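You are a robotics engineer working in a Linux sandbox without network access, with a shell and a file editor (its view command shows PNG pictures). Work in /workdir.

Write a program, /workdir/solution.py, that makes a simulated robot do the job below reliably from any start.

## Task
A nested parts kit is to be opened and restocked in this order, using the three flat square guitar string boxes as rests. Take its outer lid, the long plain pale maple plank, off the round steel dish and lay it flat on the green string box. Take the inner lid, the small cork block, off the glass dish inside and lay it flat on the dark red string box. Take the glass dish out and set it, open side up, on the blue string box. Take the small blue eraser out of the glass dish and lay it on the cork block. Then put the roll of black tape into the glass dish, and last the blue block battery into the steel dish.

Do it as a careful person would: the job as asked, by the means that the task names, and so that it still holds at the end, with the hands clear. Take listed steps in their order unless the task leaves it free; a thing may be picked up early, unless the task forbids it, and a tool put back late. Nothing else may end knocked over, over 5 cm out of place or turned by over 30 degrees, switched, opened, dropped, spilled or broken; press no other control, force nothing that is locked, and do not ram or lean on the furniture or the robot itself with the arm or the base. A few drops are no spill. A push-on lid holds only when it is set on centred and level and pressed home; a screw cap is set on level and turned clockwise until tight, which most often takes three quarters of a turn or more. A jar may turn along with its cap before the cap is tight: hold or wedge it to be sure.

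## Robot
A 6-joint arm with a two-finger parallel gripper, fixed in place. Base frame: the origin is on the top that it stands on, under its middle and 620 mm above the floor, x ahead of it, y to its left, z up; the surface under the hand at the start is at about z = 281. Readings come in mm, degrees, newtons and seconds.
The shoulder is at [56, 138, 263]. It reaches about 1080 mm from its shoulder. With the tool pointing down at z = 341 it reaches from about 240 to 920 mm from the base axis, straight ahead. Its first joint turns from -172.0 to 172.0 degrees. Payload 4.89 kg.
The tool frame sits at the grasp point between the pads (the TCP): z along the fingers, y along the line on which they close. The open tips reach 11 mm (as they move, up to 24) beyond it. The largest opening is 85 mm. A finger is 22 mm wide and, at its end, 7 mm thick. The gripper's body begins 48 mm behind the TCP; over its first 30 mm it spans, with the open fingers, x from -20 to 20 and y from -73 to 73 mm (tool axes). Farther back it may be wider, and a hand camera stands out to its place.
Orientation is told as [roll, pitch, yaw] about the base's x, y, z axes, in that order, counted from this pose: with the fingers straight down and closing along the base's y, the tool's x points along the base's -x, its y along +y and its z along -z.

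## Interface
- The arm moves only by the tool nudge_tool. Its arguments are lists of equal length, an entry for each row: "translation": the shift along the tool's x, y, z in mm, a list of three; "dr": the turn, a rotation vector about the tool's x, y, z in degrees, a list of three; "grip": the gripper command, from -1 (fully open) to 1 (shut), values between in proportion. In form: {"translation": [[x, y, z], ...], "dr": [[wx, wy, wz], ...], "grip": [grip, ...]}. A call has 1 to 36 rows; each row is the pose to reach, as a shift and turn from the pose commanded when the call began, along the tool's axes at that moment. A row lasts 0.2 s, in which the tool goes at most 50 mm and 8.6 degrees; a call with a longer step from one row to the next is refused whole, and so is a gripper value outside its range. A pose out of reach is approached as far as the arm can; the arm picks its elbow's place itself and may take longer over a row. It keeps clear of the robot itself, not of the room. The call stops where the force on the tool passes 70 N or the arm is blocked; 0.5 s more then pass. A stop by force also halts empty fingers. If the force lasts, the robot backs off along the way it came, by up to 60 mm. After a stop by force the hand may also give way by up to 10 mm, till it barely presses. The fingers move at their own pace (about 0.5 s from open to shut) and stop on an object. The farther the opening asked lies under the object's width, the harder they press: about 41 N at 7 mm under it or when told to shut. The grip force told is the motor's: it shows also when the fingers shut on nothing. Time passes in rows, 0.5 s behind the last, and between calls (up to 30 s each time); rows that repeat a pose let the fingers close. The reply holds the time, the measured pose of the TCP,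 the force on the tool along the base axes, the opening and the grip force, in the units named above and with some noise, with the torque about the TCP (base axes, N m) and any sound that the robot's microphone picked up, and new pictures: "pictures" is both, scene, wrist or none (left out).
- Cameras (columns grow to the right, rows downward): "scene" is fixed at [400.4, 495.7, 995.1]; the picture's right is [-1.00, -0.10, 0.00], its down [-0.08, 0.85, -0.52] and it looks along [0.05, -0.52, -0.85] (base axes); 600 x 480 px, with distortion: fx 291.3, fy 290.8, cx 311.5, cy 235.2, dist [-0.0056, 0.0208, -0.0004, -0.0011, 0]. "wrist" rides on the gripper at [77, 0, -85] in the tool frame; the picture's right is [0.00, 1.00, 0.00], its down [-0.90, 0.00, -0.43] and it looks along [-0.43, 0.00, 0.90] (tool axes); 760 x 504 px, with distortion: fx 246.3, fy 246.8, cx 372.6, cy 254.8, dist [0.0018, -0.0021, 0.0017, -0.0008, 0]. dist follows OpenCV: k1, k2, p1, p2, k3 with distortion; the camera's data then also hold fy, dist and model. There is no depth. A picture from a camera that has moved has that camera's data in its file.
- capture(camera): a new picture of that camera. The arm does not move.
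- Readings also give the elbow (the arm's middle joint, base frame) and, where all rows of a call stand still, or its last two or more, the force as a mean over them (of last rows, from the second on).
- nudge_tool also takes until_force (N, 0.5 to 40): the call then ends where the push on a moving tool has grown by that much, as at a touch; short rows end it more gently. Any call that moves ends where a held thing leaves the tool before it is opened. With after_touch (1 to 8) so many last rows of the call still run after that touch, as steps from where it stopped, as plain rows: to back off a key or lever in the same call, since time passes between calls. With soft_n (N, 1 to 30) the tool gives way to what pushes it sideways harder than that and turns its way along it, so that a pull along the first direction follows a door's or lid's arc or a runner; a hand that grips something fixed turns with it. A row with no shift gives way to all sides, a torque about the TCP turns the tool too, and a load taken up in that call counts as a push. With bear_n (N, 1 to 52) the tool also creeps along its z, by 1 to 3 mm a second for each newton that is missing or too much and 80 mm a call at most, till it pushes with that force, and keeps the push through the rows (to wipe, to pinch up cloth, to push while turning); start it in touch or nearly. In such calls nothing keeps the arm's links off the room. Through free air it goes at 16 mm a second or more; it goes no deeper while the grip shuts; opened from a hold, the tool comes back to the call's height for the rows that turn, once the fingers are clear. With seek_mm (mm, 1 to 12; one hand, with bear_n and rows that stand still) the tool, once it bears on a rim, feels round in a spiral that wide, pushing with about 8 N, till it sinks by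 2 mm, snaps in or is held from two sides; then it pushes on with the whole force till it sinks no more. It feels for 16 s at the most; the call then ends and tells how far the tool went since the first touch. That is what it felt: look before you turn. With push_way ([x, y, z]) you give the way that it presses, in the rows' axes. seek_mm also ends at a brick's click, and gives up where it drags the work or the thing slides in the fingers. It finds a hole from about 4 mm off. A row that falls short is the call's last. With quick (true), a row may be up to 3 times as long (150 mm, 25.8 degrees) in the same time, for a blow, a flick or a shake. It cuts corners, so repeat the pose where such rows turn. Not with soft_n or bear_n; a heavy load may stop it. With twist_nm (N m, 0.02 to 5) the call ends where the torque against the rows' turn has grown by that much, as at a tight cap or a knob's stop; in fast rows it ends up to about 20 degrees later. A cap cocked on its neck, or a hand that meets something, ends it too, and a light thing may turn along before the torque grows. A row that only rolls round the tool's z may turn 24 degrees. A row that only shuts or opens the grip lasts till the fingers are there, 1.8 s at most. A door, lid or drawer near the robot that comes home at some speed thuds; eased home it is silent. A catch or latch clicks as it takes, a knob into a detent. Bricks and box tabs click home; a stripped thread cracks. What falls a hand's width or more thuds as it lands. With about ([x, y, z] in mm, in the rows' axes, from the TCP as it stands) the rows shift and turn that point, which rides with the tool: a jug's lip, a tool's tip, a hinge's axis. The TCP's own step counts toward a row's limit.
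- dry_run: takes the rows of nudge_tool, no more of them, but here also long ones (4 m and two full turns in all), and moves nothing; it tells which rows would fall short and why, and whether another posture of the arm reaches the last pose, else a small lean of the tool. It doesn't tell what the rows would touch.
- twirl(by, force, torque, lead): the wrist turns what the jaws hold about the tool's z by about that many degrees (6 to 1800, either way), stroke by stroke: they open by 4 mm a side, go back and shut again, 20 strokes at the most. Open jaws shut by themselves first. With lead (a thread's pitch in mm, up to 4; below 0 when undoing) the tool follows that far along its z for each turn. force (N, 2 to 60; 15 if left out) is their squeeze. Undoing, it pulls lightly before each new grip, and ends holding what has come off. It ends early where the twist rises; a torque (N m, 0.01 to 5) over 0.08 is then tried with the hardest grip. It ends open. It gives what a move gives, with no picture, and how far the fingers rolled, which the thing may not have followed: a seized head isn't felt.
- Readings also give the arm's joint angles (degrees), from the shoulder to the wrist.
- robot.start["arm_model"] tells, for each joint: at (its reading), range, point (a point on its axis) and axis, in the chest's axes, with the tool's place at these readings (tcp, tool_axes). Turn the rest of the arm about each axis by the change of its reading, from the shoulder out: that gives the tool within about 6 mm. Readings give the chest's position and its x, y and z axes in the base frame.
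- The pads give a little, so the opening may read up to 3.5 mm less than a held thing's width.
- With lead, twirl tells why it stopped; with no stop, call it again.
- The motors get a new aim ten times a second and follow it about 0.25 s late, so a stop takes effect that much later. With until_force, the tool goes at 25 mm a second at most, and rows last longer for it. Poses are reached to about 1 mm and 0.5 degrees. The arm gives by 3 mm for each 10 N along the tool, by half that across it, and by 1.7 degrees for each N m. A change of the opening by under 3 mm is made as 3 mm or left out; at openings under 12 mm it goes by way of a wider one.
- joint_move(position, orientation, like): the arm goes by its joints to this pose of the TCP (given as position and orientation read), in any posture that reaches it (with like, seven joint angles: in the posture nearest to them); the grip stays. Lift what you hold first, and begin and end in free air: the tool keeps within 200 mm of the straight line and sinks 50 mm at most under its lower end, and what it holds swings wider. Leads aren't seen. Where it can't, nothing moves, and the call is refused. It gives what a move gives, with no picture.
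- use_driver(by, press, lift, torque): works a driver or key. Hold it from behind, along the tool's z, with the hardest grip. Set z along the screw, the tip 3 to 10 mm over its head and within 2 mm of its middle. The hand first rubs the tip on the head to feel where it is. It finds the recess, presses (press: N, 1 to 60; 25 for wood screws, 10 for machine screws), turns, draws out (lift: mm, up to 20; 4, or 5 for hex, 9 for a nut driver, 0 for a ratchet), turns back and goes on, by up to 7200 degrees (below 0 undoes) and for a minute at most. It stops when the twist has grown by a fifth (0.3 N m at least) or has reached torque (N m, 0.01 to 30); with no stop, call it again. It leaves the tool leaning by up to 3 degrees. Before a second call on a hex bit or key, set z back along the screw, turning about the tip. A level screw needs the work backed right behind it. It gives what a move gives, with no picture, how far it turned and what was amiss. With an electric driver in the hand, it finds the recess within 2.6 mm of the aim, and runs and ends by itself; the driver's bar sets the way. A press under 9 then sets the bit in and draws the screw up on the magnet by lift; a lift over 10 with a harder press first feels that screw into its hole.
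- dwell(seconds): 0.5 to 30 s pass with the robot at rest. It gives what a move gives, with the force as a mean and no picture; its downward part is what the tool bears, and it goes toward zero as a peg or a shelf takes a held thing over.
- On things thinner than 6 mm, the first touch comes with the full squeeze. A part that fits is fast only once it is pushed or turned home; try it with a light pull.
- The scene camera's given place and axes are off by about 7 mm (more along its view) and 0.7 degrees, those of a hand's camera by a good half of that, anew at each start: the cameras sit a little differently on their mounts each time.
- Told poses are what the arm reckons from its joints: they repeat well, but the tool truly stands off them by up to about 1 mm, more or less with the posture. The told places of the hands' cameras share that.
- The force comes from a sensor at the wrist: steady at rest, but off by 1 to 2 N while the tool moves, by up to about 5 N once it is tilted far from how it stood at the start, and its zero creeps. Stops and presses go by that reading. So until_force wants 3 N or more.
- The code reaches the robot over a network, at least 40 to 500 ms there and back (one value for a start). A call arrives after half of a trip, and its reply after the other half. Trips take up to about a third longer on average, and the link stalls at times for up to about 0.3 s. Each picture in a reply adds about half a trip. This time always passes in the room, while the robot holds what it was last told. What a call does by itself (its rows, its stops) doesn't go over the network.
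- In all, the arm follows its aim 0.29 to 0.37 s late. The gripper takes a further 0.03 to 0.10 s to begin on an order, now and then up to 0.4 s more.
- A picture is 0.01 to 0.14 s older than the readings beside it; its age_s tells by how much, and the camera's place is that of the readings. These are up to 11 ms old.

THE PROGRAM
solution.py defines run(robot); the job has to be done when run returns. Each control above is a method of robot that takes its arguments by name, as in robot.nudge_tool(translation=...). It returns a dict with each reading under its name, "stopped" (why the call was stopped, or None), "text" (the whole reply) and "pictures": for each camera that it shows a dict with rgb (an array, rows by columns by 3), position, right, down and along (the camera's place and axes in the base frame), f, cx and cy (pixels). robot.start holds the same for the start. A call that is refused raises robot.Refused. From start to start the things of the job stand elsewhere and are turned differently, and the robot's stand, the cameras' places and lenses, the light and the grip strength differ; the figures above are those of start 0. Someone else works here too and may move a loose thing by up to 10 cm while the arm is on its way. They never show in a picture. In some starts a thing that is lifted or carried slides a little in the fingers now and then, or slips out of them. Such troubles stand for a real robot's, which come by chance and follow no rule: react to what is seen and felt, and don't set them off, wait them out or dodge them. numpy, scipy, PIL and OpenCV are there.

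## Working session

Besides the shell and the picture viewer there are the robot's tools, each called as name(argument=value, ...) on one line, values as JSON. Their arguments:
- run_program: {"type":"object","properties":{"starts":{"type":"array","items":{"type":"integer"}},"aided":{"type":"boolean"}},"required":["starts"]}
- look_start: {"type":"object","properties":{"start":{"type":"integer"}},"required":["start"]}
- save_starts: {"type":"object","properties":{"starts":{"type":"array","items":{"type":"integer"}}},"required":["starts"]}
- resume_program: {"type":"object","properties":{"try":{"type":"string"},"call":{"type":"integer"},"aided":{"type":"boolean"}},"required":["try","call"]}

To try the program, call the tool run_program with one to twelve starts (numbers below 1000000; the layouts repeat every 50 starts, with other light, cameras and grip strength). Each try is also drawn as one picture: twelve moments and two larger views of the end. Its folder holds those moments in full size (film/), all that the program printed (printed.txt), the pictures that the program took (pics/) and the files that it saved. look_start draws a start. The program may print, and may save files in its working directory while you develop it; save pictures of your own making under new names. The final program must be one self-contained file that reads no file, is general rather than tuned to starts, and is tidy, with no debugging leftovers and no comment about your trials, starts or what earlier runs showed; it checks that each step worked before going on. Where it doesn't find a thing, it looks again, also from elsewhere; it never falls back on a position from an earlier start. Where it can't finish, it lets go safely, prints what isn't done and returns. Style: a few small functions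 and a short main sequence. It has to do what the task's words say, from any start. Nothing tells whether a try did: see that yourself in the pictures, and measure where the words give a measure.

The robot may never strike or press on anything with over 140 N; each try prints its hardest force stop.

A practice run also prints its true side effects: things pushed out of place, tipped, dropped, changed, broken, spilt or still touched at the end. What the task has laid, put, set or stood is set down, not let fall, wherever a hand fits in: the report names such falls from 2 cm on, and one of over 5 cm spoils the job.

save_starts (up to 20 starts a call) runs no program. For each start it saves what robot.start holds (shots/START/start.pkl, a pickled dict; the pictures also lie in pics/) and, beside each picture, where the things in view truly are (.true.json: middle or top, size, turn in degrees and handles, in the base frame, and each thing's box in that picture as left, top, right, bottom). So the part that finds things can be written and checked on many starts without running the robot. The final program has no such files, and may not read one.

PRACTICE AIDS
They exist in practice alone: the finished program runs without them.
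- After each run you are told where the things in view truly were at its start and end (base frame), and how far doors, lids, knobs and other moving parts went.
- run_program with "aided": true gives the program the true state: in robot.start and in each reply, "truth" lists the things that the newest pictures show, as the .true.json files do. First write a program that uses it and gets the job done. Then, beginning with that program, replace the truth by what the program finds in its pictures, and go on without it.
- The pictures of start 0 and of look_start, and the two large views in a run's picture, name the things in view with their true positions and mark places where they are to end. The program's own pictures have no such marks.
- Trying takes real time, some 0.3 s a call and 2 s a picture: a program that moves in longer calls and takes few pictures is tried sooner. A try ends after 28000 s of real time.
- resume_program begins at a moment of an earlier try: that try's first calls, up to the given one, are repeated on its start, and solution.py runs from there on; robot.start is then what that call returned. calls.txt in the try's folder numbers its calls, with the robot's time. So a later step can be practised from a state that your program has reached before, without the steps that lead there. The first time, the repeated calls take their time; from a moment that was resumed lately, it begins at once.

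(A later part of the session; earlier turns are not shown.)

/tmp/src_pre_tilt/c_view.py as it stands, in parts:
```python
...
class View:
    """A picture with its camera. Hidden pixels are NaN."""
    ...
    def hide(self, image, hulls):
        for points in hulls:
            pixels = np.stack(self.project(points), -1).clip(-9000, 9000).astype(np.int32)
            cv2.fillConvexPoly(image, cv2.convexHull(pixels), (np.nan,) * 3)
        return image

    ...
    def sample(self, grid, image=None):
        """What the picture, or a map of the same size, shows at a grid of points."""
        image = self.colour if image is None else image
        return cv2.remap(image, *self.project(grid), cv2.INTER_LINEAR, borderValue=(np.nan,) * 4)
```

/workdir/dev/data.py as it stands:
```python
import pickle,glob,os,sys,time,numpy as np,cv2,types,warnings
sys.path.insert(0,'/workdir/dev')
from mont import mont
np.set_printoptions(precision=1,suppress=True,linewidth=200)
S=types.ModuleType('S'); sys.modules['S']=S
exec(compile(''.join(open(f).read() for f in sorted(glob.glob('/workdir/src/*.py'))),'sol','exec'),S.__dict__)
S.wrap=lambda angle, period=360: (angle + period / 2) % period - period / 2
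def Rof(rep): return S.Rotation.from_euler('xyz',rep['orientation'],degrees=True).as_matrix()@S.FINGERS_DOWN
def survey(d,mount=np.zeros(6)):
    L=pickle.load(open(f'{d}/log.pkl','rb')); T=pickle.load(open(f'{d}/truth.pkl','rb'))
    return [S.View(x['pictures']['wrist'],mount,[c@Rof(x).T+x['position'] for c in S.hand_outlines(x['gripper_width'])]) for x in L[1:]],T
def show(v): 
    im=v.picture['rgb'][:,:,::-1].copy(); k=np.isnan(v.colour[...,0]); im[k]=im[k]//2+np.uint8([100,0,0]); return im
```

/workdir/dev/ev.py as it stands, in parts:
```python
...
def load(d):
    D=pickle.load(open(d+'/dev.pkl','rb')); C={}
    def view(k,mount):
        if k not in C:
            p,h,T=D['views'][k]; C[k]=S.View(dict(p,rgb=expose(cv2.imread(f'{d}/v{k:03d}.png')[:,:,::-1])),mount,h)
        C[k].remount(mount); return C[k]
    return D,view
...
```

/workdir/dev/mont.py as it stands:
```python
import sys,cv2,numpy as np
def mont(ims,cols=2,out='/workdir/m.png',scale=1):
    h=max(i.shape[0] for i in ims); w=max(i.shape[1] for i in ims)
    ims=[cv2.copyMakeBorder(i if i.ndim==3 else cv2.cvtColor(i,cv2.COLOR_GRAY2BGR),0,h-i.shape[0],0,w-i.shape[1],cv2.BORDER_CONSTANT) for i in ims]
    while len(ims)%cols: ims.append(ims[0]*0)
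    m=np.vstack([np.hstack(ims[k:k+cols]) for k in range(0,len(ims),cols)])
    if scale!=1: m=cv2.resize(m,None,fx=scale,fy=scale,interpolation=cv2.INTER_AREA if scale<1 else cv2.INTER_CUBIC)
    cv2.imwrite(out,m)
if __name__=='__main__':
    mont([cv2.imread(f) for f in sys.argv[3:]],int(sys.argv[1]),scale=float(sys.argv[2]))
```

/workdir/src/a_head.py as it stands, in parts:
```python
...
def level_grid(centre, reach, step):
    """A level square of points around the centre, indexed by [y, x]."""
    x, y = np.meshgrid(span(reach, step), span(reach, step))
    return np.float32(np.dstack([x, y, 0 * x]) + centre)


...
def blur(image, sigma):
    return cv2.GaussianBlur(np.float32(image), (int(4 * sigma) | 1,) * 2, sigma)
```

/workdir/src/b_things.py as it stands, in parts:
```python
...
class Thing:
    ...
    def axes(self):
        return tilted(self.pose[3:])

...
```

View /workdir/m.png

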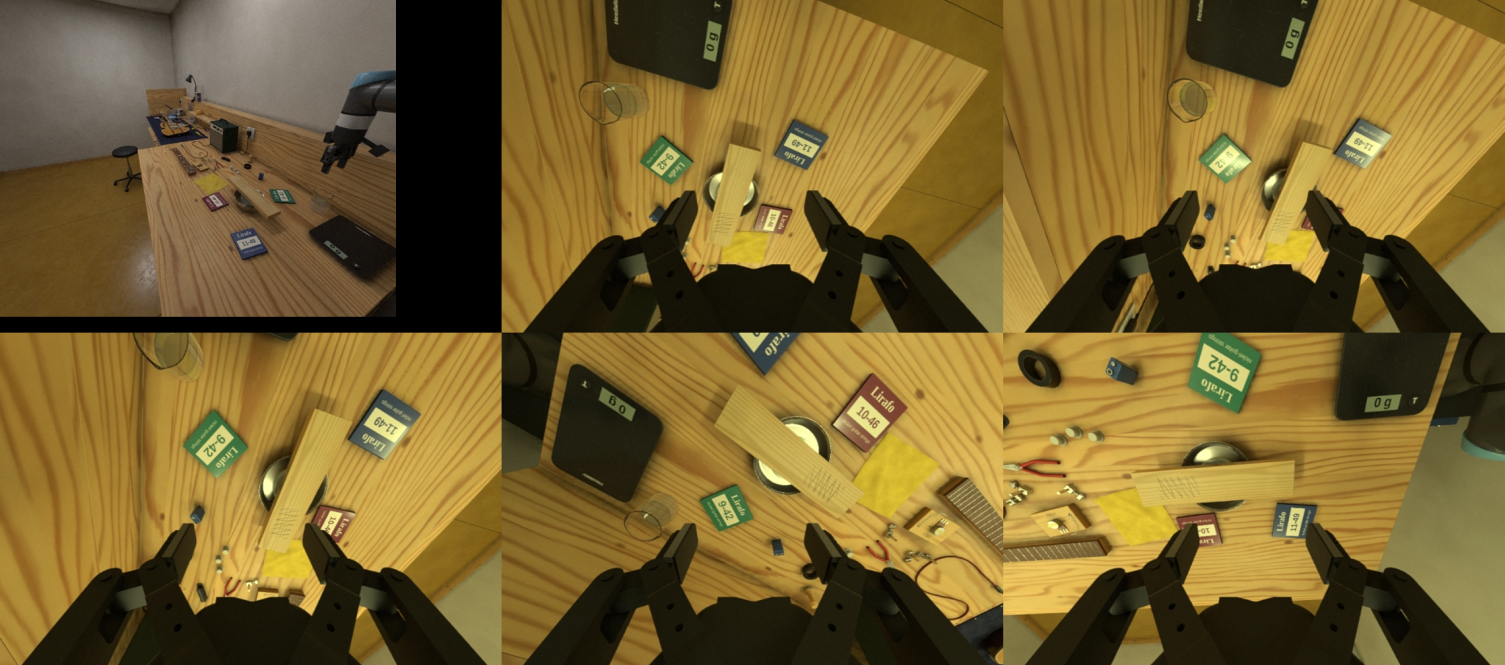

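```bash
cd /workdir/dev && cat > t20.py <<'E'
from data import *
from ev import load
rows=[]
for d in sorted(glob.glob('/workdir/runs/*')):
    if not os.path.exists(d+'/v003.png') or not os.path.exists(d+'/v007.png'): continue
    out=[]
    for k in (3,7):
        im=cv2.imread(f'{d}/v{k:03d}.png')[:,:,::-1]
        rgb=S.blur(im,0.8)+6
        r,g,b=np.moveaxis(rgb,2,0)
        w=(r>g)&(g>1.2*b)&(g<2.1*b)&(r>80)&(r<=252)
        w2=(r>g)&(g>1.1*b)&(r>80)&(r<=252)
        a=np.median(rgb[w],0); c=np.median(rgb[w2],0)
        out+= [w.mean(),w2.mean(),a[0]/a[1],a[1]/a[2],c[0]/c[1],c[1]/c[2],c[0]]
    im=cv2.imread(f'{d}/v001.png')[:,:,::-1]
    rgb=S.blur(im,0.8)+6
    r,g,b=np.moveaxis(rgb,2,0)
    w=(r>g)&(g>1.2*b)&(g<2.1*b)&(r>80)&(r<=252); a=np.median(rgb[w],0)
    rows.append((int(d.split('start')[1]),out+[w.mean(),a[0]/a[1],a[1]/a[2],a[0]]))
for k,o in sorted(dict(rows).items(),key=lambda x:x[1][12]): print(k,' '.join('%.2f'%x for x in o))
E
python3 t20.py
```

```text
84 0.57 0.63 1.25 1.44 1.26 1.43 166.44 0.46 0.48 1.21 1.43 1.22 1.43 173.76 0.60 1.25 1.49 152.13
110 0.67 0.69 1.24 1.48 1.24 1.48 139.68 0.70 0.71 1.23 1.46 1.23 1.46 154.51 0.60 1.18 1.38 147.33
17 0.67 0.69 1.24 1.46 1.25 1.46 140.76 0.71 0.73 1.24 1.46 1.24 1.46 143.50 0.43 1.21 1.45 148.07
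81 0.64 0.68 1.27 1.49 1.27 1.49 151.32 0.71 0.73 1.24 1.46 1.24 1.46 186.30 0.57 1.21 1.41 172.88
25 0.70 0.71 1.23 1.46 1.23 1.46 151.75 0.73 0.74 1.22 1.47 1.22 1.47 166.28 0.64 1.23 1.47 146.03
68 0.71 0.74 1.25 1.48 1.26 1.48 167.92 0.74 0.76 1.23 1.47 1.23 1.48 173.45 0.68 1.26 1.45 149.06
85 0.65 0.68 1.26 1.50 1.26 1.49 171.93 0.69 0.70 1.23 1.48 1.23 1.48 197.05 0.57 1.24 1.46 128.22
71 0.53 0.67 1.29 1.53 1.22 1.51 128.13 0.70 0.73 1.27 1.49 1.27 1.49 153.34 0.45 1.28 1.51 150.05
101 0.68 0.70 1.23 1.48 1.23 1.49 171.13 0.71 0.72 1.22 1.49 1.22 1.49 173.52 0.59 1.27 1.47 163.58
77 0.67 0.69 1.26 1.49 1.26 1.49 176.54 0.72 0.73 1.25 1.49 1.25 1.49 176.40 0.46 1.31 1.52 154.98
66 0.69 0.71 1.19 1.46 1.18 1.46 184.05 0.57 0.59 1.19 1.49 1.19 1.49 191.56 0.49 1.20 1.43 187.36
103 0.65 0.70 1.24 1.50 1.24 1.50 177.82 0.69 0.71 1.22 1.50 1.22 1.49 200.12 0.63 1.22 1.46 142.77
55 0.67 0.70 1.22 1.50 1.22 1.50 143.03 0.73 0.74 1.21 1.49 1.21 1.50 153.24 0.36 1.25 1.49 157.31
37 0.70 0.73 1.26 1.49 1.26 1.49 159.70 0.73 0.75 1.25 1.49 1.25 1.50 165.90 0.71 1.20 1.43 156.41
30 0.62 0.70 1.29 1.52 1.29 1.53 147.88 0.71 0.74 1.27 1.50 1.27 1.51 168.22 0.55 1.32 1.51 146.73
22 0.71 0.73 1.33 1.49 1.33 1.50 168.42 0.73 0.74 1.32 1.51 1.32 1.51 165.28 0.47 1.26 1.46 148.29
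54 0.68 0.71 1.24 1.50 1.24 1.51 164.30 0.73 0.74 1.24 1.51 1.24 1.51 176.65 0.46 1.22 1.47 152.24
105 0.64 0.74 1.28 1.54 1.26 1.53 162.34 0.70 0.74 1.26 1.52 1.25 1.51 158.24 0.54 1.33 1.56 172.84
58 0.65 0.70 1.28 1.52 1.27 1.53 150.98 0.72 0.73 1.26 1.51 1.26 1.51 157.77 0.56 1.20 1.47 134.41
50 0.65 0.70 1.30 1.53 1.30 1.52 181.23 0.70 0.72 1.29 1.52 1.29 1.51 184.02 0.46 1.17 1.45 157.59
19 0.70 0.72 1.28 1.50 1.28 1.51 155.46 0.73 0.74 1.27 1.52 1.27 1.52 156.77 0.48 1.26 1.51 147.92
86 0.62 0.71 1.28 1.53 1.26 1.53 158.49 0.70 0.73 1.26 1.51 1.25 1.52 157.26 0.50 1.25 1.45 158.23
34 0.54 0.63 1.32 1.51 1.30 1.49 158.63 0.67 0.71 1.32 1.53 1.32 1.52 166.36 0.59 1.27 1.45 174.18
3 0.60 0.73 1.29 1.52 1.29 1.52 147.94 0.71 0.77 1.29 1.52 1.28 1.52 172.93 0.41 1.29 1.47 156.70
80 0.55 0.70 1.29 1.55 1.28 1.55 140.82 0.70 0.75 1.28 1.55 1.29 1.52 156.18 0.56 1.33 1.53 152.92
32 0.65 0.73 1.24 1.53 1.23 1.54 178.51 0.74 0.76 1.23 1.53 1.23 1.52 185.21 0.61 1.24 1.52 184.80
36 0.60 0.68 1.27 1.54 1.28 1.53 140.47 0.69 0.71 1.25 1.52 1.25 1.52 146.57 0.43 1.32 1.52 172.56
4 0.69 0.73 1.25 1.52 1.25 1.52 176.88 0.75 0.77 1.25 1.53 1.24 1.52 176.06 0.57 1.23 1.48 164.04
5 0.63 0.73 1.25 1.53 1.24 1.54 166.07 0.72 0.77 1.25 1.53 1.23 1.53 166.13 0.41 1.26 1.51 154.00
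2 0.69 0.74 1.28 1.48 1.27 1.46 152.91 0.70 0.74 1.30 1.54 1.29 1.53 162.28 0.53 1.31 1.53 170.09
39 0.62 0.73 1.26 1.54 1.26 1.55 181.76 0.70 0.76 1.26 1.54 1.26 1.53 188.91 0.67 1.30 1.55 160.76
57 0.66 0.75 1.28 1.53 1.28 1.54 174.20 0.76 0.80 1.28 1.54 1.27 1.53 187.01 0.54 1.22 1.44 165.68
21 0.64 0.73 1.24 1.55 1.25 1.53 162.51 0.72 0.76 1.24 1.55 1.24 1.53 166.17 0.53 1.22 1.48 168.96
16 0.69 0.74 1.25 1.52 1.23 1.52 192.55 0.74 0.77 1.24 1.54 1.23 1.53 166.58 0.55 1.20 1.44 178.69
12 0.63 0.72 1.28 1.55 1.26 1.56 163.30 0.71 0.75 1.26 1.54 1.25 1.53 167.99 0.42 1.29 1.52 157.54
63 0.68 0.76 1.26 1.53 1.25 1.53 167.11 0.74 0.78 1.25 1.55 1.25 1.54 163.88 0.54 1.27 1.50 133.10
23 0.70 0.75 1.31 1.48 1.30 1.46 148.36 0.71 0.76 1.33 1.54 1.31 1.54 158.83 0.57 1.27 1.50 144.74
83 0.73 0.80 1.26 1.55 1.26 1.53 151.18 0.76 0.80 1.25 1.56 1.26 1.54 159.42 0.59 1.19 1.46 152.40
15 0.69 0.75 1.27 1.53 1.26 1.53 182.36 0.73 0.76 1.26 1.54 1.25 1.54 176.27 0.44 1.30 1.51 146.92
69 0.66 0.70 1.23 1.53 1.22 1.53 200.82 0.73 0.76 1.22 1.55 1.21 1.54 192.87 0.47 1.25 1.55 172.82
59 0.60 0.73 1.32 1.56 1.31 1.55 148.98 0.67 0.74 1.32 1.56 1.31 1.55 158.23 0.41 1.28 1.46 153.04
73 0.66 0.76 1.25 1.55 1.24 1.54 167.25 0.73 0.78 1.25 1.56 1.24 1.55 183.32 0.45 1.24 1.53 147.86
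20 0.64 0.72 1.24 1.54 1.23 1.55 180.63 0.70 0.74 1.24 1.55 1.23 1.55 189.91 0.40 1.23 1.46 156.31
79 0.60 0.73 1.29 1.56 1.28 1.56 174.00 0.70 0.76 1.29 1.56 1.28 1.55 162.54 0.40 1.36 1.54 166.43
29 0.62 0.72 1.28 1.55 1.26 1.55 168.51 0.70 0.75 1.28 1.56 1.25 1.55 173.91 0.45 1.31 1.50 164.23
26 0.70 0.78 1.27 1.54 1.27 1.53 146.89 0.73 0.78 1.27 1.57 1.27 1.55 144.44 0.55 1.16 1.43 144.96
62 0.58 0.73 1.34 1.56 1.30 1.57 153.94 0.70 0.76 1.33 1.55 1.31 1.55 160.06 0.46 1.19 1.43 142.95
13 0.61 0.74 1.24 1.56 1.24 1.56 185.54 0.70 0.76 1.24 1.58 1.24 1.56 193.30 0.61 1.22 1.48 165.74
128 0.56 0.77 1.28 1.58 1.28 1.56 145.59 0.75 0.83 1.27 1.59 1.27 1.56 177.21 0.46 1.31 1.57 159.76
9 0.61 0.71 1.30 1.55 1.29 1.56 145.00 0.69 0.74 1.30 1.56 1.29 1.57 146.06 0.42 1.31 1.50 176.98
24 0.57 0.74 1.29 1.59 1.29 1.60 158.76 0.71 0.78 1.29 1.60 1.29 1.57 167.55 0.56 1.28 1.53 167.40
31 0.53 0.73 1.38 1.59 1.36 1.59 161.85 0.66 0.73 1.39 1.60 1.37 1.58 197.39 0.51 1.29 1.46 158.34
76 0.68 0.77 1.28 1.56 1.26 1.56 154.06 0.71 0.76 1.27 1.59 1.26 1.58 157.12 0.39 1.27 1.50 132.35
100 0.72 0.74 1.32 1.60 1.32 1.58 169.36 0.67 0.76 1.31 1.58 1.29 1.58 158.94 0.51 1.29 1.54 143.04
11 0.55 0.70 1.31 1.57 1.30 1.61 148.94 0.68 0.73 1.31 1.58 1.30 1.58 152.13 0.42 1.28 1.51 160.61
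87 0.63 0.76 1.22 1.57 1.21 1.58 127.65 0.72 0.79 1.22 1.58 1.20 1.58 136.03 0.50 1.30 1.56 133.03
106 0.45 0.55 1.28 1.51 1.23 1.46 186.22 0.60 0.67 1.30 1.60 1.27 1.59 199.16 0.61 1.33 1.60 196.17
0 0.59 0.74 1.33 1.58 1.32 1.61 174.63 0.71 0.76 1.33 1.60 1.30 1.59 169.38 0.49 1.29 1.53 174.10
61 0.59 0.76 1.31 1.58 1.31 1.61 164.12 0.71 0.77 1.31 1.60 1.31 1.60 144.40 0.52 1.31 1.53 144.27
38 0.56 0.72 1.33 1.60 1.33 1.61 168.42 0.69 0.74 1.32 1.60 1.30 1.60 164.02 0.42 1.26 1.47 142.94
10 0.59 0.74 1.29 1.62 1.27 1.63 167.55 0.66 0.70 1.29 1.62 1.29 1.61 193.63 0.50 1.29 1.54 195.98
51 0.59 0.74 1.34 1.64 1.30 1.65 148.53 0.70 0.78 1.34 1.65 1.30 1.65 164.18 0.40 1.25 1.51 151.64
52 0.64 0.76 1.31 1.62 1.30 1.64 168.09 0.73 0.79 1.30 1.65 1.29 1.65 173.64 0.57 1.30 1.58 167.04
14 0.38 0.51 1.44 1.68 1.41 1.69 211.58 0.35 0.40 1.45 1.70 1.44 1.70 224.51 0.52 1.30 1.50 199.38
35 0.49 0.69 1.42 1.73 1.41 1.76 192.46 0.64 0.70 1.43 1.75 1.43 1.75 209.69 0.54 1.25 1.54 156.33
74 0.11 0.73 1.15 1.80 1.27 2.34 157.59 0.13 0.77 1.20 1.96 1.26 2.33 174.86 0.36 1.31 1.52 121.39
```

```bash
cd /workdir && ls shots | tr '\n' ' '; ls shots/0 shots/0/pics; nproc; df -h . | tail -1
```

```text
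0 1 10 11 12 13 14 15 16 17 18 19 2 20 21 22 23 24 25 26 27 28 29 3 30 31 32 33 34 35 36 37 38 39 4 5 50 51 52 53 54 55 56 57 58 59 6 60 61 62 63 64 65 66 67 68 69 7 70 71 72 73 74 75 76 77 78 79 8 80 81 82 83 84 85 86 87 88 89 9 shots/0:
pics
start.pkl

shots/0/pics:
000_scene.json
000_scene.png
000_scene.true.json
000_wrist.json
000_wrist.png
000_wrist.true.json
2
/dev/vda        252G   12G   70G  14% /
```

save_starts(starts=[100,101,102,103,104,105,106,107,108,109,110,111,112,113,114,115,116,117,118,119])

```text
shots/100: start.pkl, pics/000_scene.true.json, pics/000_wrist.true.json
shots/101: start.pkl, pics/000_scene.true.json, pics/000_wrist.true.json
shots/102: start.pkl, pics/000_scene.true.json, pics/000_wrist.true.json
shots/103: start.pkl, pics/000_scene.true.json, pics/000_wrist.true.json
shots/104: start.pkl, pics/000_scene.true.json, pics/000_wrist.true.json
shots/105: start.pkl, pics/000_scene.true.json, pics/000_wrist.true.json
shots/106: start.pkl, pics/000_scene.true.json, pics/000_wrist.true.json
shots/107: start.pkl, pics/000_scene.true.json, pics/000_wrist.true.json
shots/108: start.pkl, pics/000_scene.true.json, pics/000_wrist.true.json
shots/109: start.pkl, pics/000_scene.true.json, pics/000_wrist.true.json
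shots/110: start.pkl, pics/000_scene.true.json, pics/000_wrist.true.json
shots/111: start.pkl, pics/000_scene.true.json, pics/000_wrist.true.json
shots/112: start.pkl, pics/000_scene.true.json, pics/000_wrist.true.json
shots/113: start.pkl, pics/000_scene.true.json, pics/000_wrist.true.json
shots/114: start.pkl, pics/000_scene.true.json, pics/000_wrist.true.json
shots/115: start.pkl, pics/000_scene.true.json, pics/000_wrist.true.json
shots/116: start.pkl, pics/000_scene.true.json, pics/000_wrist.true.json
shots/117: start.pkl, pics/000_scene.true.json, pics/000_wrist.true.json
shots/118: start.pkl, pics/000_scene.true.json, pics/000_wrist.true.json
shots/119: start.pkl, pics/000_scene.true.json, pics/000_wrist.true.json
```

```bash
cd /workdir && cat src/f_arm.py
```

```text
# ---------------------------------------------------------------- the arm

def fingertip(width):
    """How far the fingertips reach beyond the TCP at this opening."""
    return np.interp(width, [0, 24, 40, 56, 66, 76, 85], [23.7, 23.8, 22.5, 19.5, 17.2, 14, 10.8])


def hand_hulls(width, pad=5):
    """Corner points, in the tool frame, of the parts of the hand that its camera sees."""
    tip, inner = fingertip(width) + pad, width / 2 - pad
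    finger = list(product((inner, inner + 12 + 2 * pad), (tip, tip - 48)))
    linkage = [(inner, tip - 42), (inner + 36, tip - 46), (76, -68), (0, -62)]
    palm = list(product((0, 46), (-47, -64)))
    return [np.array([(x, side * y, z) for y, z in part for x in (-half - pad, half + pad)])
            for part, half in ((finger, 11), (linkage, 17), (palm, 15)) for side in (-1, 1)]


def hand_points(opening, width):
    """Points, in the tool frame, that fill the hand as it closes from the opening to the width."""
    tip, inner = fingertip(width), opening / 2
    finger = block((-11, 11), (0, 1), (-40, 0), step=8)
    finger[:, 1] *= 7 - 0.15 * finger[:, 2]
    half = np.vstack([finger + (0, inner, tip),
                      lattice((-11, 0, 11), np.arange(width / 2 + 3, inner, 4), [tip]),
                      block((-22, 22), (0, inner + 30), (tip - 40, tip - 40)),
                      block((-22, 22), (inner + 30, 74), (-60, -60)),
                      block((-32, 32), (0, 44), (-42, -42)),
                      block((-58, 100), (0, 22), (-66, -66)),
                      lattice((-58, 100), (0, 11, 22), (-80, -95, -115))])
    body = [42 * heading(np.arange(0, 360, 30)) - back * UP for back in range(80, 300, 25)]
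    return np.vstack([half, half * (1, -1, 1), *body])


def posture(tcp, pointing):
    """For tool poses: the wrist's place, the shoulder's axis and the tool's x at zero spin."""
    wrist = tcp - HAND_LENGTH * pointing
    swing = np.degrees(np.arcsin(SIDE_OFFSET / np.maximum(apart(wrist, SHOULDER), SIDE_OFFSET)))
    across = heading(bearing(wrist - SHOULDER) - swing + 90)
    return wrist, across, unit(np.cross(across, pointing))


def overreach(room, tcp, pointing):
    """By about how much tool poses lie too far out: beyond the arm's length, or so far that
    the upper arm would come down on the bench's end."""
    wrist, across, back = posture(tcp, pointing)
    root = SHOULDER + SIDE_OFFSET * across
    way = wrist + WRIST_LINK * back - root
    stretch = length(way)
    bend = (UPPER_ARM ** 2 + stretch ** 2 - FOREARM ** 2) / (2 * UPPER_ARM * stretch)
    rise = np.arcsin(way[..., 2] / stretch) + np.arccos(bend.clip(-1, 1))
    rise = np.arctan2(np.sin(rise), np.cos(rise) * (np.cross(across, UP) @ room.along))
    clearance = ((room.end - root @ room.along) * np.sin(rise)
                 - (room.bench - SHOULDER[2]) * np.cos(rise))
    return np.maximum(stretch - FULL_STRETCH, 1.5 * (UPPER_ARM_ROOM - clearance))


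def spin(tcp, axes):
    """The angle of the arm's last joint."""
    zero = posture(tcp, axes[..., 2])[2]
    return -bearing(np.einsum("...i,...ij->...j", zero, axes))


def route(start, end):
    """Poses between two, on which the wrist goes straight and its last joint turns evenly."""
    spins = np.array([spin(*start), spin(*end)])
    count = 2 + int(max(length(end[0] - start[0]) / 25, np.ptp(spins) / 7,
                        length(end[1][:, 2] - start[1][:, 2]) * 10))
    for part in np.linspace(0, 1, count):
        straight = (1 - part) * start[1][:, 2] + part * end[1][:, 2]
        z = unit(straight)
        tcp = (1 - part) * start[0] + part * end[0] + HAND_LENGTH * (z - straight) * LEVEL
        x = turn(spins @ (1 - part, part) * z) @ posture(tcp, z)[2]
        yield tcp, np.stack([x, np.cross(z, x), z], -1)


@dataclass
class Hold:
    """How a thing sits in the hand: its foot and its axes in the tool frame."""
    thing: Thing
    foot: np.ndarray
    axes: np.ndarray
    width: float
    opening: float

    @property
    def parting(self):
        """The opening with which the thing is let go."""
        return min(self.width + (8 if self.thing.bore else 15), WIDE_OPEN)

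    def points(self):
        """Points on the thing, with room for it to sag in the fingers."""
        under, top = self.thing.body()
        return np.vstack([under - 0.7 * self.thing.bite * UP, top]) @ self.axes.T + self.foot


class Arm:
    def __init__(self, robot):
        self.robot, self.room = robot, Room()
        self.mount = np.zeros(6)
        self.opening = WIDE_OPEN
        self.hold = None
        self.outlooks = cycle([0, 25, -25])
        self.read(robot.start)

    def read(self, reply):
        self.tcp = np.array(reply["position"], float)
        turned = Rotation.from_euler("xyz", reply["orientation"], degrees=True)
        self.axes = turned.as_matrix() @ FINGERS_DOWN
        self.width = reply["gripper_width"]
        if self.hold:
            thing = self.hold.thing
            thing.foot = self.tcp + self.axes @ self.hold.foot
            thing.yaw = bearing(self.axes @ self.hold.axes[:, 0])
            if self.width < 0.55 * self.hold.width:
                self.hold, thing.dropped = None, True
                thing.foot[2] = self.room.support(thing)
                raise Setback(f"the {thing.name} slipped out of the fingers")

    def attainable(self, tcp, axes):
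        """The pose, moved as far as is needed to be in reach and keep the arm off the board."""
        for _ in range(300):
            wrist = tcp - HAND_LENGTH * axes[:, 2]
            if overreach(self.room, tcp, axes[:, 2]) > 1:
                tcp = tcp - 2 * unit((wrist - SHOULDER) * (1, 1, 0.1))
            elif self.room.off_board(wrist) < WRIST_ROOM - 3:
                tcp = tcp + 2 * self.room.normal
            else:
                return tcp, axes
        raise Setback("the arm cannot get there")

    def follow(self, poses, pace=35, **options):
        """Goes through the poses and tells whether it got to the last."""
        rows = [(self.tcp, self.axes)]
        for tcp, axes in poses:
            last, facing = rows[-1]
            swing = turn_vector(facing.T @ axes)
            count = 1 + int(max(length(tcp - last) / pace, length(swing) / 8))
            rows += [(last + part * (tcp - last), facing @ turn(part * swing))
                     for part in np.arange(1, count + 1) / count]
        rows = rows[1:] + rows[-1:]
        for first in range(0, len(rows), 36):
            batch = rows[first:first + 36]
            reply = self.robot.nudge_tool(
                translation=[((tcp - self.tcp) @ self.axes).tolist() for tcp, _ in batch],
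                dr=[turn_vector(self.axes.T @ axes).tolist() for _, axes in batch],
                grip=[1 - 2 * self.opening / WIDE_OPEN] * len(batch), **options)
            self.read(reply)
            if reply["stopped"]:
                return False
        return True

    def shift(self, way, pace=20, **options):
        return self.follow([(self.tcp + way, self.axes)], pace, **options)

    def touch(self, way, force=4):
        """Goes that way slowly and tells whether it was stopped by a touch."""
        return not self.shift(way, pace=4, until_force=force)

    def set_fingers(self, opening):
        self.opening = float(min(opening, WIDE_OPEN))
        self.follow([(self.tcp, self.axes)] * 2)

    def travel(self, tcp, axes):
        """Goes to a pose, over whatever is in the way. A load is kept low and ends above it."""
        poses = [self.attainable(*pose) for pose in route((self.tcp, self.axes), (tcp, axes))]
        shape, but, floor = hand_points(self.width, self.width), (), self.room.bench + 95
        if self.hold:
            shape, but, floor = np.vstack([shape, self.hold.points()]), [self.hold.thing], 0
        heights = []
        for place, facing in poses:
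            lift = max(0, floor - place[2])
            while lift < 200 and self.room.gap(shape @ facing.T + place + (lift - 14) * UP,
                                               but, board=False).min() < 16:
                lift += 5
            heights.append(place[2] + lift)
        path = [(place * LEVEL + height * UP, facing)
                for (place, facing), height in zip(poses, ndimage.maximum_filter1d(heights, 3))]
        path += [] if self.hold else [(tcp, axes)]
        if not self.follow([self.attainable(*pose) for pose in path]):
            raise Setback("the arm was stopped on its way")

    def look(self):
        hulls = hand_hulls(self.width)
        if self.hold:
            hulls.append(self.hold.foot + 1.08 * (self.hold.points() - self.hold.foot))
        picture = self.robot.capture(camera="wrist")["pictures"]["wrist"]
        return View(picture, self.mount, [hull @ self.axes.T + self.tcp for hull in hulls])

    def look_from(self, tcp, axes):
        self.travel(tcp, axes)
        return self.look()
```

save_starts(starts=[120,121,122,123,124,125,126,127,128,129,130,131,132,133,134,135,136,137,138,139])

```text
shots/120: start.pkl, pics/000_scene.true.json, pics/000_wrist.true.json
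shots/121: start.pkl, pics/000_scene.true.json, pics/000_wrist.true.json
shots/122: start.pkl, pics/000_scene.true.json, pics/000_wrist.true.json
shots/123: start.pkl, pics/000_scene.true.json, pics/000_wrist.true.json
shots/124: start.pkl, pics/000_scene.true.json, pics/000_wrist.true.json
shots/125: start.pkl, pics/000_scene.true.json, pics/000_wrist.true.json
shots/126: start.pkl, pics/000_scene.true.json, pics/000_wrist.true.json
shots/127: start.pkl, pics/000_scene.true.json, pics/000_wrist.true.json
shots/128: start.pkl, pics/000_scene.true.json, pics/000_wrist.true.json
shots/129: start.pkl, pics/000_scene.true.json, pics/000_wrist.true.json
shots/130: start.pkl, pics/000_scene.true.json, pics/000_wrist.true.json
shots/131: start.pkl, pics/000_scene.true.json, pics/000_wrist.true.json
shots/132: start.pkl, pics/000_scene.true.json, pics/000_wrist.true.json
shots/133: start.pkl, pics/000_scene.true.json, pics/000_wrist.true.json
shots/134: start.pkl, pics/000_scene.true.json, pics/000_wrist.true.json
shots/135: start.pkl, pics/000_scene.true.json, pics/000_wrist.true.json
shots/136: start.pkl, pics/000_scene.true.json, pics/000_wrist.true.json
shots/137: start.pkl, pics/000_scene.true.json, pics/000_wrist.true.json
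shots/138: start.pkl, pics/000_scene.true.json, pics/000_wrist.true.json
shots/139: start.pkl, pics/000_scene.true.json, pics/000_wrist.true.json
```

save_starts(starts=[150,151,152,153,154,155,156,157,158,159,160,161,162,163,164,165,166,167,168,169])

```text
shots/150: start.pkl, pics/000_scene.true.json, pics/000_wrist.true.json
shots/151: start.pkl, pics/000_scene.true.json, pics/000_wrist.true.json
shots/152: start.pkl, pics/000_scene.true.json, pics/000_wrist.true.json
shots/153: start.pkl, pics/000_scene.true.json, pics/000_wrist.true.json
shots/154: start.pkl, pics/000_scene.true.json, pics/000_wrist.true.json
shots/155: start.pkl, pics/000_scene.true.json, pics/000_wrist.true.json
shots/156: start.pkl, pics/000_scene.true.json, pics/000_wrist.true.json
shots/157: start.pkl, pics/000_scene.true.json, pics/000_wrist.true.json
shots/158: start.pkl, pics/000_scene.true.json, pics/000_wrist.true.json
shots/159: start.pkl, pics/000_scene.true.json, pics/000_wrist.true.json
shots/160: start.pkl, pics/000_scene.true.json, pics/000_wrist.true.json
shots/161: start.pkl, pics/000_scene.true.json, pics/000_wrist.true.json
shots/162: start.pkl, pics/000_scene.true.json, pics/000_wrist.true.json
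shots/163: start.pkl, pics/000_scene.true.json, pics/000_wrist.true.json
shots/164: start.pkl, pics/000_scene.true.json, pics/000_wrist.true.json
shots/165: start.pkl, pics/000_scene.true.json, pics/000_wrist.true.json
shots/166: start.pkl, pics/000_scene.true.json, pics/000_wrist.true.json
shots/167: start.pkl, pics/000_scene.true.json, pics/000_wrist.true.json
shots/168: start.pkl, pics/000_scene.true.json, pics/000_wrist.true.json
shots/169: start.pkl, pics/000_scene.true.json, pics/000_wrist.true.json
```

save_starts(starts=[170,171,172,173,174,175,176,177,178,179,180,181,182,183,184,185,186,187,188,189])

```text
shots/170: start.pkl, pics/000_scene.true.json, pics/000_wrist.true.json
shots/171: start.pkl, pics/000_scene.true.json, pics/000_wrist.true.json
shots/172: start.pkl, pics/000_scene.true.json, pics/000_wrist.true.json
shots/173: start.pkl, pics/000_scene.true.json, pics/000_wrist.true.json
shots/174: start.pkl, pics/000_scene.true.json, pics/000_wrist.true.json
shots/175: start.pkl, pics/000_scene.true.json, pics/000_wrist.true.json
shots/176: start.pkl, pics/000_scene.true.json, pics/000_wrist.true.json
shots/177: start.pkl, pics/000_scene.true.json, pics/000_wrist.true.json
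shots/178: start.pkl, pics/000_scene.true.json, pics/000_wrist.true.json
shots/179: start.pkl, pics/000_scene.true.json, pics/000_wrist.true.json
shots/180: start.pkl, pics/000_scene.true.json, pics/000_wrist.true.json
shots/181: start.pkl, pics/000_scene.true.json, pics/000_wrist.true.json
shots/182: start.pkl, pics/000_scene.true.json, pics/000_wrist.true.json
shots/183: start.pkl, pics/000_scene.true.json, pics/000_wrist.true.json
shots/184: start.pkl, pics/000_scene.true.json, pics/000_wrist.true.json
shots/185: start.pkl, pics/000_scene.true.json, pics/000_wrist.true.json
shots/186: start.pkl, pics/000_scene.true.json, pics/000_wrist.true.json
shots/187: start.pkl, pics/000_scene.true.json, pics/000_wrist.true.json
shots/188: start.pkl, pics/000_scene.true.json, pics/000_wrist.true.json
shots/189: start.pkl, pics/000_scene.true.json, pics/000_wrist.true.json
```

save_starts(starts=[200,201,202,203,204,205,206,207,208,209,210,211,212,213,214,215,216,217,218,219])

```text
shots/200: start.pkl, pics/000_scene.true.json, pics/000_wrist.true.json
shots/201: start.pkl, pics/000_scene.true.json, pics/000_wrist.true.json
shots/202: start.pkl, pics/000_scene.true.json, pics/000_wrist.true.json
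shots/203: start.pkl, pics/000_scene.true.json, pics/000_wrist.true.json
shots/204: start.pkl, pics/000_scene.true.json, pics/000_wrist.true.json
shots/205: start.pkl, pics/000_scene.true.json, pics/000_wrist.true.json
shots/206: start.pkl, pics/000_scene.true.json, pics/000_wrist.true.json
shots/207: start.pkl, pics/000_scene.true.json, pics/000_wrist.true.json
shots/208: start.pkl, pics/000_scene.true.json, pics/000_wrist.true.json
shots/209: start.pkl, pics/000_scene.true.json, pics/000_wrist.true.json
shots/210: start.pkl, pics/000_scene.true.json, pics/000_wrist.true.json
shots/211: start.pkl, pics/000_scene.true.json, pics/000_wrist.true.json
shots/212: start.pkl, pics/000_scene.true.json, pics/000_wrist.true.json
shots/213: start.pkl, pics/000_scene.true.json, pics/000_wrist.true.json
shots/214: start.pkl, pics/000_scene.true.json, pics/000_wrist.true.json
shots/215: start.pkl, pics/000_scene.true.json, pics/000_wrist.true.json
shots/216: start.pkl, pics/000_scene.true.json, pics/000_wrist.true.json
shots/217: start.pkl, pics/000_scene.true.json, pics/000_wrist.true.json
shots/218: start.pkl, pics/000_scene.true.json, pics/000_wrist.true.json
shots/219: start.pkl, pics/000_scene.true.json, pics/000_wrist.true.json
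```

save_starts(starts=[220,221,222,223,224,225,226,227,228,229,230,231,232,233,234,235,236,237,238,239])

```text
shots/220: start.pkl, pics/000_scene.true.json, pics/000_wrist.true.json
shots/221: start.pkl, pics/000_scene.true.json, pics/000_wrist.true.json
shots/222: start.pkl, pics/000_scene.true.json, pics/000_wrist.true.json
shots/223: start.pkl, pics/000_scene.true.json, pics/000_wrist.true.json
shots/224: start.pkl, pics/000_scene.true.json, pics/000_wrist.true.json
shots/225: start.pkl, pics/000_scene.true.json, pics/000_wrist.true.json
shots/226: start.pkl, pics/000_scene.true.json, pics/000_wrist.true.json
shots/227: start.pkl, pics/000_scene.true.json, pics/000_wrist.true.json
shots/228: start.pkl, pics/000_scene.true.json, pics/000_wrist.true.json
shots/229: start.pkl, pics/000_scene.true.json, pics/000_wrist.true.json
shots/230: start.pkl, pics/000_scene.true.json, pics/000_wrist.true.json
shots/231: start.pkl, pics/000_scene.true.json, pics/000_wrist.true.json
shots/232: start.pkl, pics/000_scene.true.json, pics/000_wrist.true.json
shots/233: start.pkl, pics/000_scene.true.json, pics/000_wrist.true.json
shots/234: start.pkl, pics/000_scene.true.json, pics/000_wrist.true.json
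shots/235: start.pkl, pics/000_scene.true.json, pics/000_wrist.true.json
shots/236: start.pkl, pics/000_scene.true.json, pics/000_wrist.true.json
shots/237: start.pkl, pics/000_scene.true.json, pics/000_wrist.true.json
shots/238: start.pkl, pics/000_scene.true.json, pics/000_wrist.true.json
shots/239: start.pkl, pics/000_scene.true.json, pics/000_wrist.true.json
```

```bash
cd /workdir/dev && cat > t21.py <<'E'
from data import *
rows=[]
for d in glob.glob('/workdir/shots/*'):
    out=[]
    for k in ('wrist','scene'):
        im=cv2.imread(f'{d}/pics/000_{k}.png')[:,:,::-1]
        rgb=S.blur(im,0.8)+6
        r,g,b=np.moveaxis(rgb,2,0)
        w2=(r>g)&(g>1.15*b)&(r>80)&(r<=252)
        c=np.median(rgb[w2],0)
        lap=np.float32(im[...,1])-S.blur(im[...,1],1)
        out+= [w2.mean(),c[0]/c[1],c[1]/c[2],c[0],np.median(abs(lap)),(r>252).mean()]
    rows.append([int(d.split('/')[-1])]+out)
R=np.array(rows); print(len(R))
names='frac r/g g/b r noise clip'.split()
for j in range(12):
    o=np.argsort(R[:,j+1])
    print(('wrist','scene')[j//6],names[j%6],'med %.2f'%np.median(R[:,j+1]),'low',' '.join('%d:%.2f'%(R[i,0],R[i,j+1]) for i in o[:6]),'| high',' '.join('%d:%.2f'%(R[i,0],R[i,j+1]) for i in o[-8:]))
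E
python3 t21.py
```

```text
200
wrist frac med 0.65 low 238:0.40 153:0.41 125:0.41 118:0.42 108:0.42 218:0.43 | high 7:0.73 158:0.73 83:0.73 231:0.73 230:0.73 135:0.74 169:0.74 172:0.79
wrist r/g med 1.27 low 211:1.15 219:1.18 207:1.18 25:1.18 217:1.18 153:1.18 | high 72:1.37 234:1.37 56:1.38 31:1.39 232:1.40 14:1.42 224:1.42 184:1.50
wrist g/b med 1.52 low 231:1.33 222:1.36 165:1.36 25:1.39 187:1.39 178:1.39 | high 116:1.97 89:1.99 20:1.99 233:2.00 123:2.05 52:2.07 56:2.13 74:2.28
wrist r med 160.25 low 71:120.09 17:123.69 166:124.16 218:125.51 19:125.55 177:126.40 | high 174:195.11 176:195.99 67:196.08 226:196.46 104:197.81 118:199.74 14:205.68 168:206.95
wrist noise med 0.99 low 213:0.57 137:0.59 153:0.59 123:0.59 9:0.59 5:0.59 | high 50:1.57 181:1.58 211:1.59 30:1.59 172:1.62 161:1.64 129:1.66 33:1.76
wrist clip med 0.00 low 219:0.00 3:0.00 83:0.00 84:0.00 75:0.00 87:0.00 | high 118:0.05 176:0.07 168:0.08 134:0.08 127:0.10 125:0.14 150:0.20 14:0.27
scene frac med 0.59 low 180:0.34 219:0.36 55:0.38 56:0.39 177:0.40 51:0.41 | high 52:0.78 115:0.78 238:0.80 53:0.80 106:0.80 126:0.81 170:0.82 88:0.91
scene r/g med 1.27 low 53:1.16 233:1.17 176:1.17 50:1.17 26:1.17 110:1.18 | high 209:1.35 238:1.35 72:1.35 105:1.35 157:1.35 126:1.35 79:1.37 7:1.38
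scene g/b med 1.52 low 119:1.37 180:1.39 176:1.39 110:1.40 226:1.41 229:1.42 | high 128:1.66 60:1.68 105:1.71 201:1.71 7:1.75 115:1.80 107:1.87 78:2.00
scene r med 156.67 low 138:101.24 74:111.27 212:120.61 87:121.17 185:121.47 113:121.75 | high 104:192.15 114:193.51 14:195.13 222:198.37 169:200.13 150:205.24 7:208.37 219:213.36
scene noise med 1.21 low 220:0.71 185:0.72 111:0.74 153:0.76 218:0.78 15:0.78 | high 70:1.82 61:1.83 108:1.83 53:1.84 4:1.87 127:1.92 121:1.99 208:2.04
scene clip med 0.00 low 3:0.00 84:0.00 56:0.00 75:0.00 87:0.00 158:0.00 | high 205:0.01 134:0.02 105:0.02 60:0.02 222:0.03 150:0.03 219:0.15 7:0.16
```

```bash
cd /workdir/dev && python3 - <<'E'
import json
t=json.load(open('/workdir/shots/0/pics/000_scene.true.json'))
print(type(t), list(t.keys()) if isinstance(t,dict) else '')
th=t['things'] if isinstance(t,dict) else t
print(th[0])
E
cat > t21.py <<'E'
from data import *
import json
rows=[]
for d in glob.glob('/workdir/shots/*'):
    out=[]; st=pickle.load(open(d+'/start.pkl','rb'))
    T={t['name']:t for k in ('wrist','scene') for t in json.load(open(f'{d}/pics/000_{k}.true.json'))['things']}
    c0=np.array([*(T.get('maple blank') or T.get('green string box'))['centre'][:2],281.])
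    for k in ('wrist','scene'):
        v=S.View(st['pictures'][k])
        rgb=v.sample(S.level_grid(c0*[0.9,0.9,1],200,3),S.blur(v.picture['rgb'],0.8)+6)
        r,g,b=np.moveaxis(rgb,2,0)
        w2=(r>g)&(g>1.15*b)&(r>60)
        c=np.median(rgb[w2&(r<=252)],0)
        out+= [w2.mean(),c[0]/c[1],c[1]/c[2],c[0],(r[w2]>252).mean()]
    rows.append([int(d.split('/')[-1])]+out)
R=np.array(rows); print(len(R))
names='frac r/g g/b r clip'.split()
for j in range(10):
    o=np.argsort(R[:,j+1])
    print(('wrist','scene')[j//5],names[j%5],'med %.2f'%np.median(R[:,j+1]),'low',' '.join('%d:%.2f'%(R[i,0],R[i,j+1]) for i in o[:6]),'| high',' '.join('%d:%.2f'%(R[i,0],R[i,j+1]) for i in o[-8:]))
E
python3 t21.py; cd ..; python3 dev/mont.py 4 0.5 $(for k in 56 123 233 89 116 184 224 231 222 211 150 125; do echo shots/$k/pics/000_wrist.png; done)
```

```text
<class 'dict'> ['time_s', 'things']
{'name': 'maple blank', 'centre': [680.0, 200.0, 342.0], 'size': [300.0, 70.0, 22.0], 'yaw': 180.0, 'tilt': 0, 'foot_top_z': [331.0, 353.0], 'box': [145, 245, 273, 284]}
200
wrist frac med 0.76 low 203:0.01 218:0.02 20:0.02 103:0.26 187:0.44 220:0.45 | high 0:0.88 223:0.88 122:0.88 238:0.88 125:0.88 75:0.89 126:0.89 56:0.90
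wrist r/g med 1.23 low 211:1.12 217:1.13 219:1.14 207:1.14 229:1.15 153:1.16 | high 56:1.32 188:1.32 123:1.32 31:1.34 224:1.37 35:1.39 14:1.40 184:1.45
wrist g/b med 1.43 low 229:1.30 222:1.31 165:1.31 110:1.31 17:1.32 176:1.32 | high 14:1.55 188:1.55 52:1.56 184:1.56 123:1.56 35:1.62 56:1.80 74:2.14
wrist r med 183.43 low 230:140.19 166:145.81 177:146.54 76:150.53 17:155.40 207:155.48 | high 168:222.58 31:223.00 228:225.17 127:226.44 125:226.46 134:228.29 106:229.10 104:231.74
wrist clip med 0.00 low 219:0.00 3:0.00 83:0.00 84:0.00 75:0.00 87:0.00 | high 104:0.10 31:0.14 123:0.15 134:0.17 125:0.30 127:0.31 150:0.59 14:0.69
scene frac med 0.84 low 62:0.70 115:0.73 212:0.75 16:0.75 162:0.76 180:0.76 | high 52:0.90 26:0.90 76:0.90 122:0.90 202:0.90 219:0.91 123:0.91 2:0.91
scene r/g med 1.27 low 26:1.16 233:1.16 176:1.17 58:1.17 125:1.17 187:1.17 | high 231:1.34 230:1.34 126:1.34 134:1.35 7:1.36 238:1.37 79:1.38 88:1.39
scene g/b med 1.51 low 119:1.36 226:1.37 176:1.37 110:1.38 81:1.39 37:1.40 | high 238:1.59 217:1.60 80:1.60 88:1.61 106:1.61 123:1.61 52:1.64 135:1.67
scene r med 162.97 low 138:99.23 212:120.17 74:123.36 161:127.31 180:129.58 232:130.33 | high 106:200.34 123:201.25 169:201.55 14:203.07 10:204.80 150:206.31 219:220.68 7:226.70
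scene clip med 0.00 low 3:0.00 83:0.00 84:0.00 75:0.00 87:0.00 56:0.00 | high 34:0.00 228:0.00 1:0.00 161:0.00 153:0.00 82:0.00 219:0.06 7:0.19
```

View /workdir/m.png

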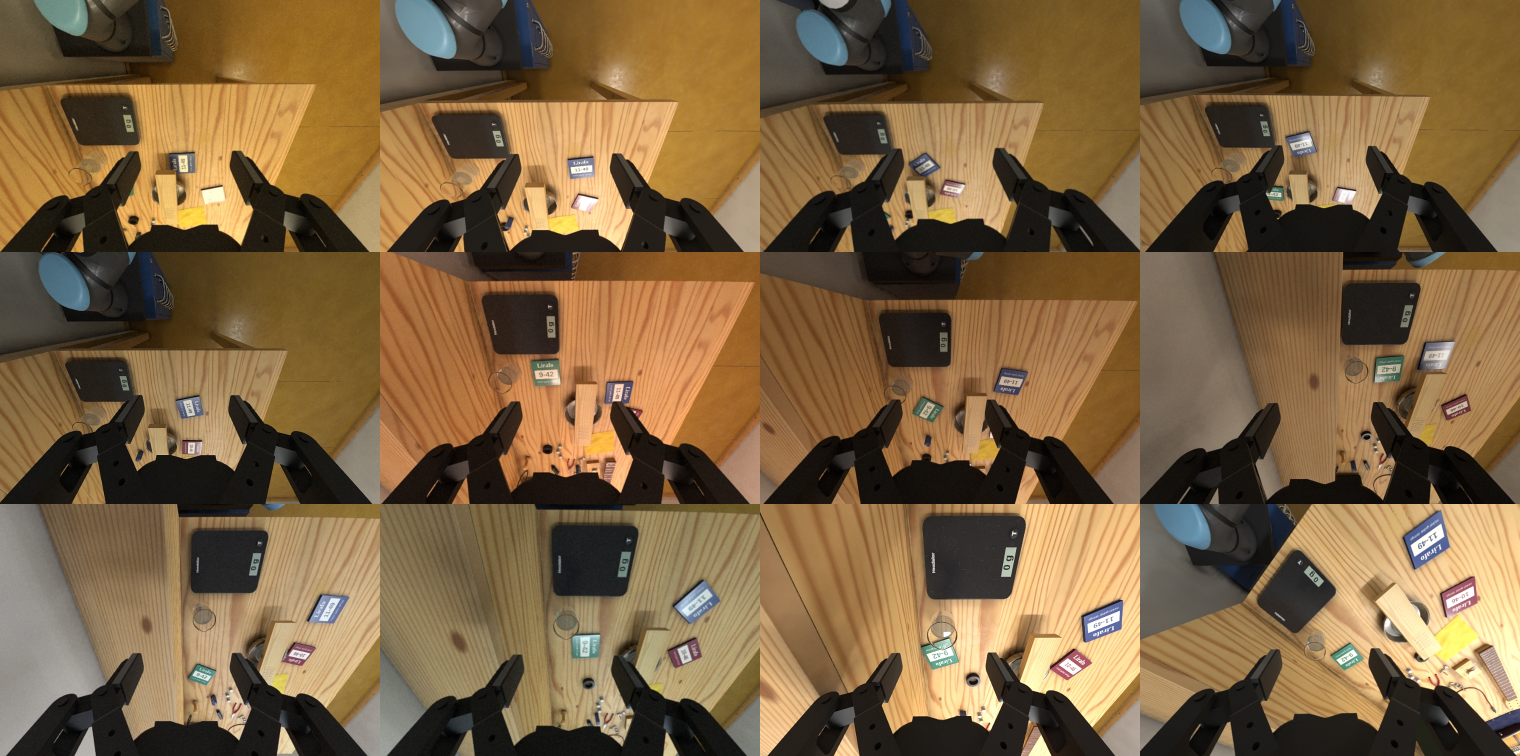

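```bash
cd /workdir/dev && cat > t22.py <<'E'
from data import *
from multiprocessing import Pool
warnings.simplefilter('ignore')
def work(d):
    try: D=pickle.load(open(d+'/dev.pkl','rb'))
    except Exception: return []
    out=[]
    for k,(p,h,T) in D['views'].items():
        v=S.View(dict(p,rgb=cv2.imread(f'{d}/v{k:03d}.png')[:,:,::-1]),np.zeros(6),h)
        rgb=v.hide(S.blur(v.picture['rgb'],0.8)+6,v.hiding); r,g,b=np.moveaxis(rgb,2,0); cl=r>252
        y=np.where((r>g)&(g>1.2*b)&(r>80),g/b,np.nan)
        med=lambda m: np.median(rgb[m&~cl][::5],0)
        a=med(y<2.1); bb=med(y<99)
        u=np.nanmedian(y[::3,::3]); c=med((y>0.8*u)&(y<1.38*u))
        aim=v.eye+v.axes[:,2]*(281-v.eye[2])/v.axes[2,2]
        u2=np.nanmedian(v.sample(S.level_grid(aim,200,5),y)); e=med((y>0.8*u2)&(y<1.42*u2))
        u3=np.nanpercentile(y[::3,::3],25); f=med((y<1.45*u3))
        out.append((d[-12:],k,a,bb,c,e,f))
    return out
if __name__=='__main__':
    cv2.setNumThreads(1)
    ds=sorted(glob.glob('/workdir/runs/033*')+glob.glob('/workdir/runs/025*')+glob.glob('/workdir/runs/01[5-9]*'))
    print(len(ds))
    with Pool(2) as p: R=sum(p.map(work,ds,1),[])
    print(len(R))
    ch=lambda w: np.array([np.log(w[1]/w[0])-0.36*np.log(w[2]/w[0]),np.log(w[2]/w[0])])
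    N=[r for r in R if 'start74' not in r[0]]
    for j,n in enumerate(['nolimit','twostep','geo','q25']):
        dv=np.array([ch(r[3+j])-ch(r[2]) for r in N]); o=np.argsort(-abs(dv[:,1]))
        print(n,'nan',np.isnan(dv).any(1).sum(),'rms %.4f %.4f'%tuple(np.sqrt(np.nanmean(dv**2,0))),[(N[i][0],N[i][1],'%.3f %.3f'%tuple(dv[i])) for i in o[:6]])
    for r in R:
        if 'start74' in r[0] and r[1]<14: print(r[1],*r[2:])
E
OMP_NUM_THREADS=1 python3 t22.py
```

```text
58
3215
nolimit nan 0 rms 0.0117 0.0274 [('/017_start34', 173, '0.064 -0.156'), ('/017_start15', 175, '0.060 -0.147'), ('/033_start71', 104, '0.061 -0.140'), ('/017_start83', 223, '0.044 -0.130'), ('s/017_start9', 174, '0.058 -0.129'), ('/018_start21', 102, '0.059 -0.128')]
twostep nan 0 rms 0.0018 0.0084 [('/017_start35', 186, '-0.045 -0.147'), ('/017_start35', 193, '-0.023 -0.126'), ('/017_start35', 11, '-0.006 -0.121'), ('/017_start35', 215, '-0.007 -0.118'), ('/017_start35', 213, '-0.012 -0.113'), ('/017_start35', 223, '-0.028 -0.110')]
geo nan 0 rms 0.0018 0.0083 [('/017_start35', 193, '-0.023 -0.126'), ('/017_start35', 11, '-0.006 -0.121'), ('/017_start35', 215, '-0.006 -0.120'), ('/017_start35', 186, '-0.047 -0.117'), ('/017_start35', 213, '-0.009 -0.116'), ('/017_start35', 223, '-0.027 -0.113')]
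q25 nan 0 rms 0.0008 0.0028 [('/018_start31', 3, '-0.004 -0.033'), ('/017_start31', 3, '-0.005 -0.032'), ('/033_start66', 13, '-0.005 0.031'), ('/033_start66', 58, '-0.009 0.030'), ('s/025_start4', 1, '-0.007 0.030'), ('/033_start61', 3, '0.004 -0.025')]
1 [121.4  92.8  60.9] [111.7  84.9  53.6] [118.8  90.3  58.7] [120.3  91.9  60.2] [120.4  91.9  60.2]
3 [186.8 156.3  79.5] [157.2 122.8  52. ] [163.6 126.9  54.1] [164.8 128.8  55.7] [163.5 128.8  56.1]
5 [198.6 164.9  83.7] [168.9 132.3  56.9] [171.3 133.2  57.3] [171.8 133.8  57.7] [170.6 134.   58. ]
7 [207.2 173.9  85.4] [175.4 138.1  59.1] [177.2 138.5  59. ] [177.5 138.8  59.4] [176.7 139.2  60.2]
9 [200.4 169.7  84.1] [174.7 140.3  61.8] [174.1 139.2  62. ] [174.1 139.2  61.9] [172.6 138.4  62.9]
11 [160.8 147.6  83.7] [183.2 147.3  71.6] [189.6 152.1  68.9] [189.4 151.8  68.8] [182.4 146.7  72.2]
13 [207.1 175.4  86.2] [178.2 140.8  61.1] [181.7 143.8  62.7] [182.  144.2  63.3] [181.2 143.9  64. ]
```

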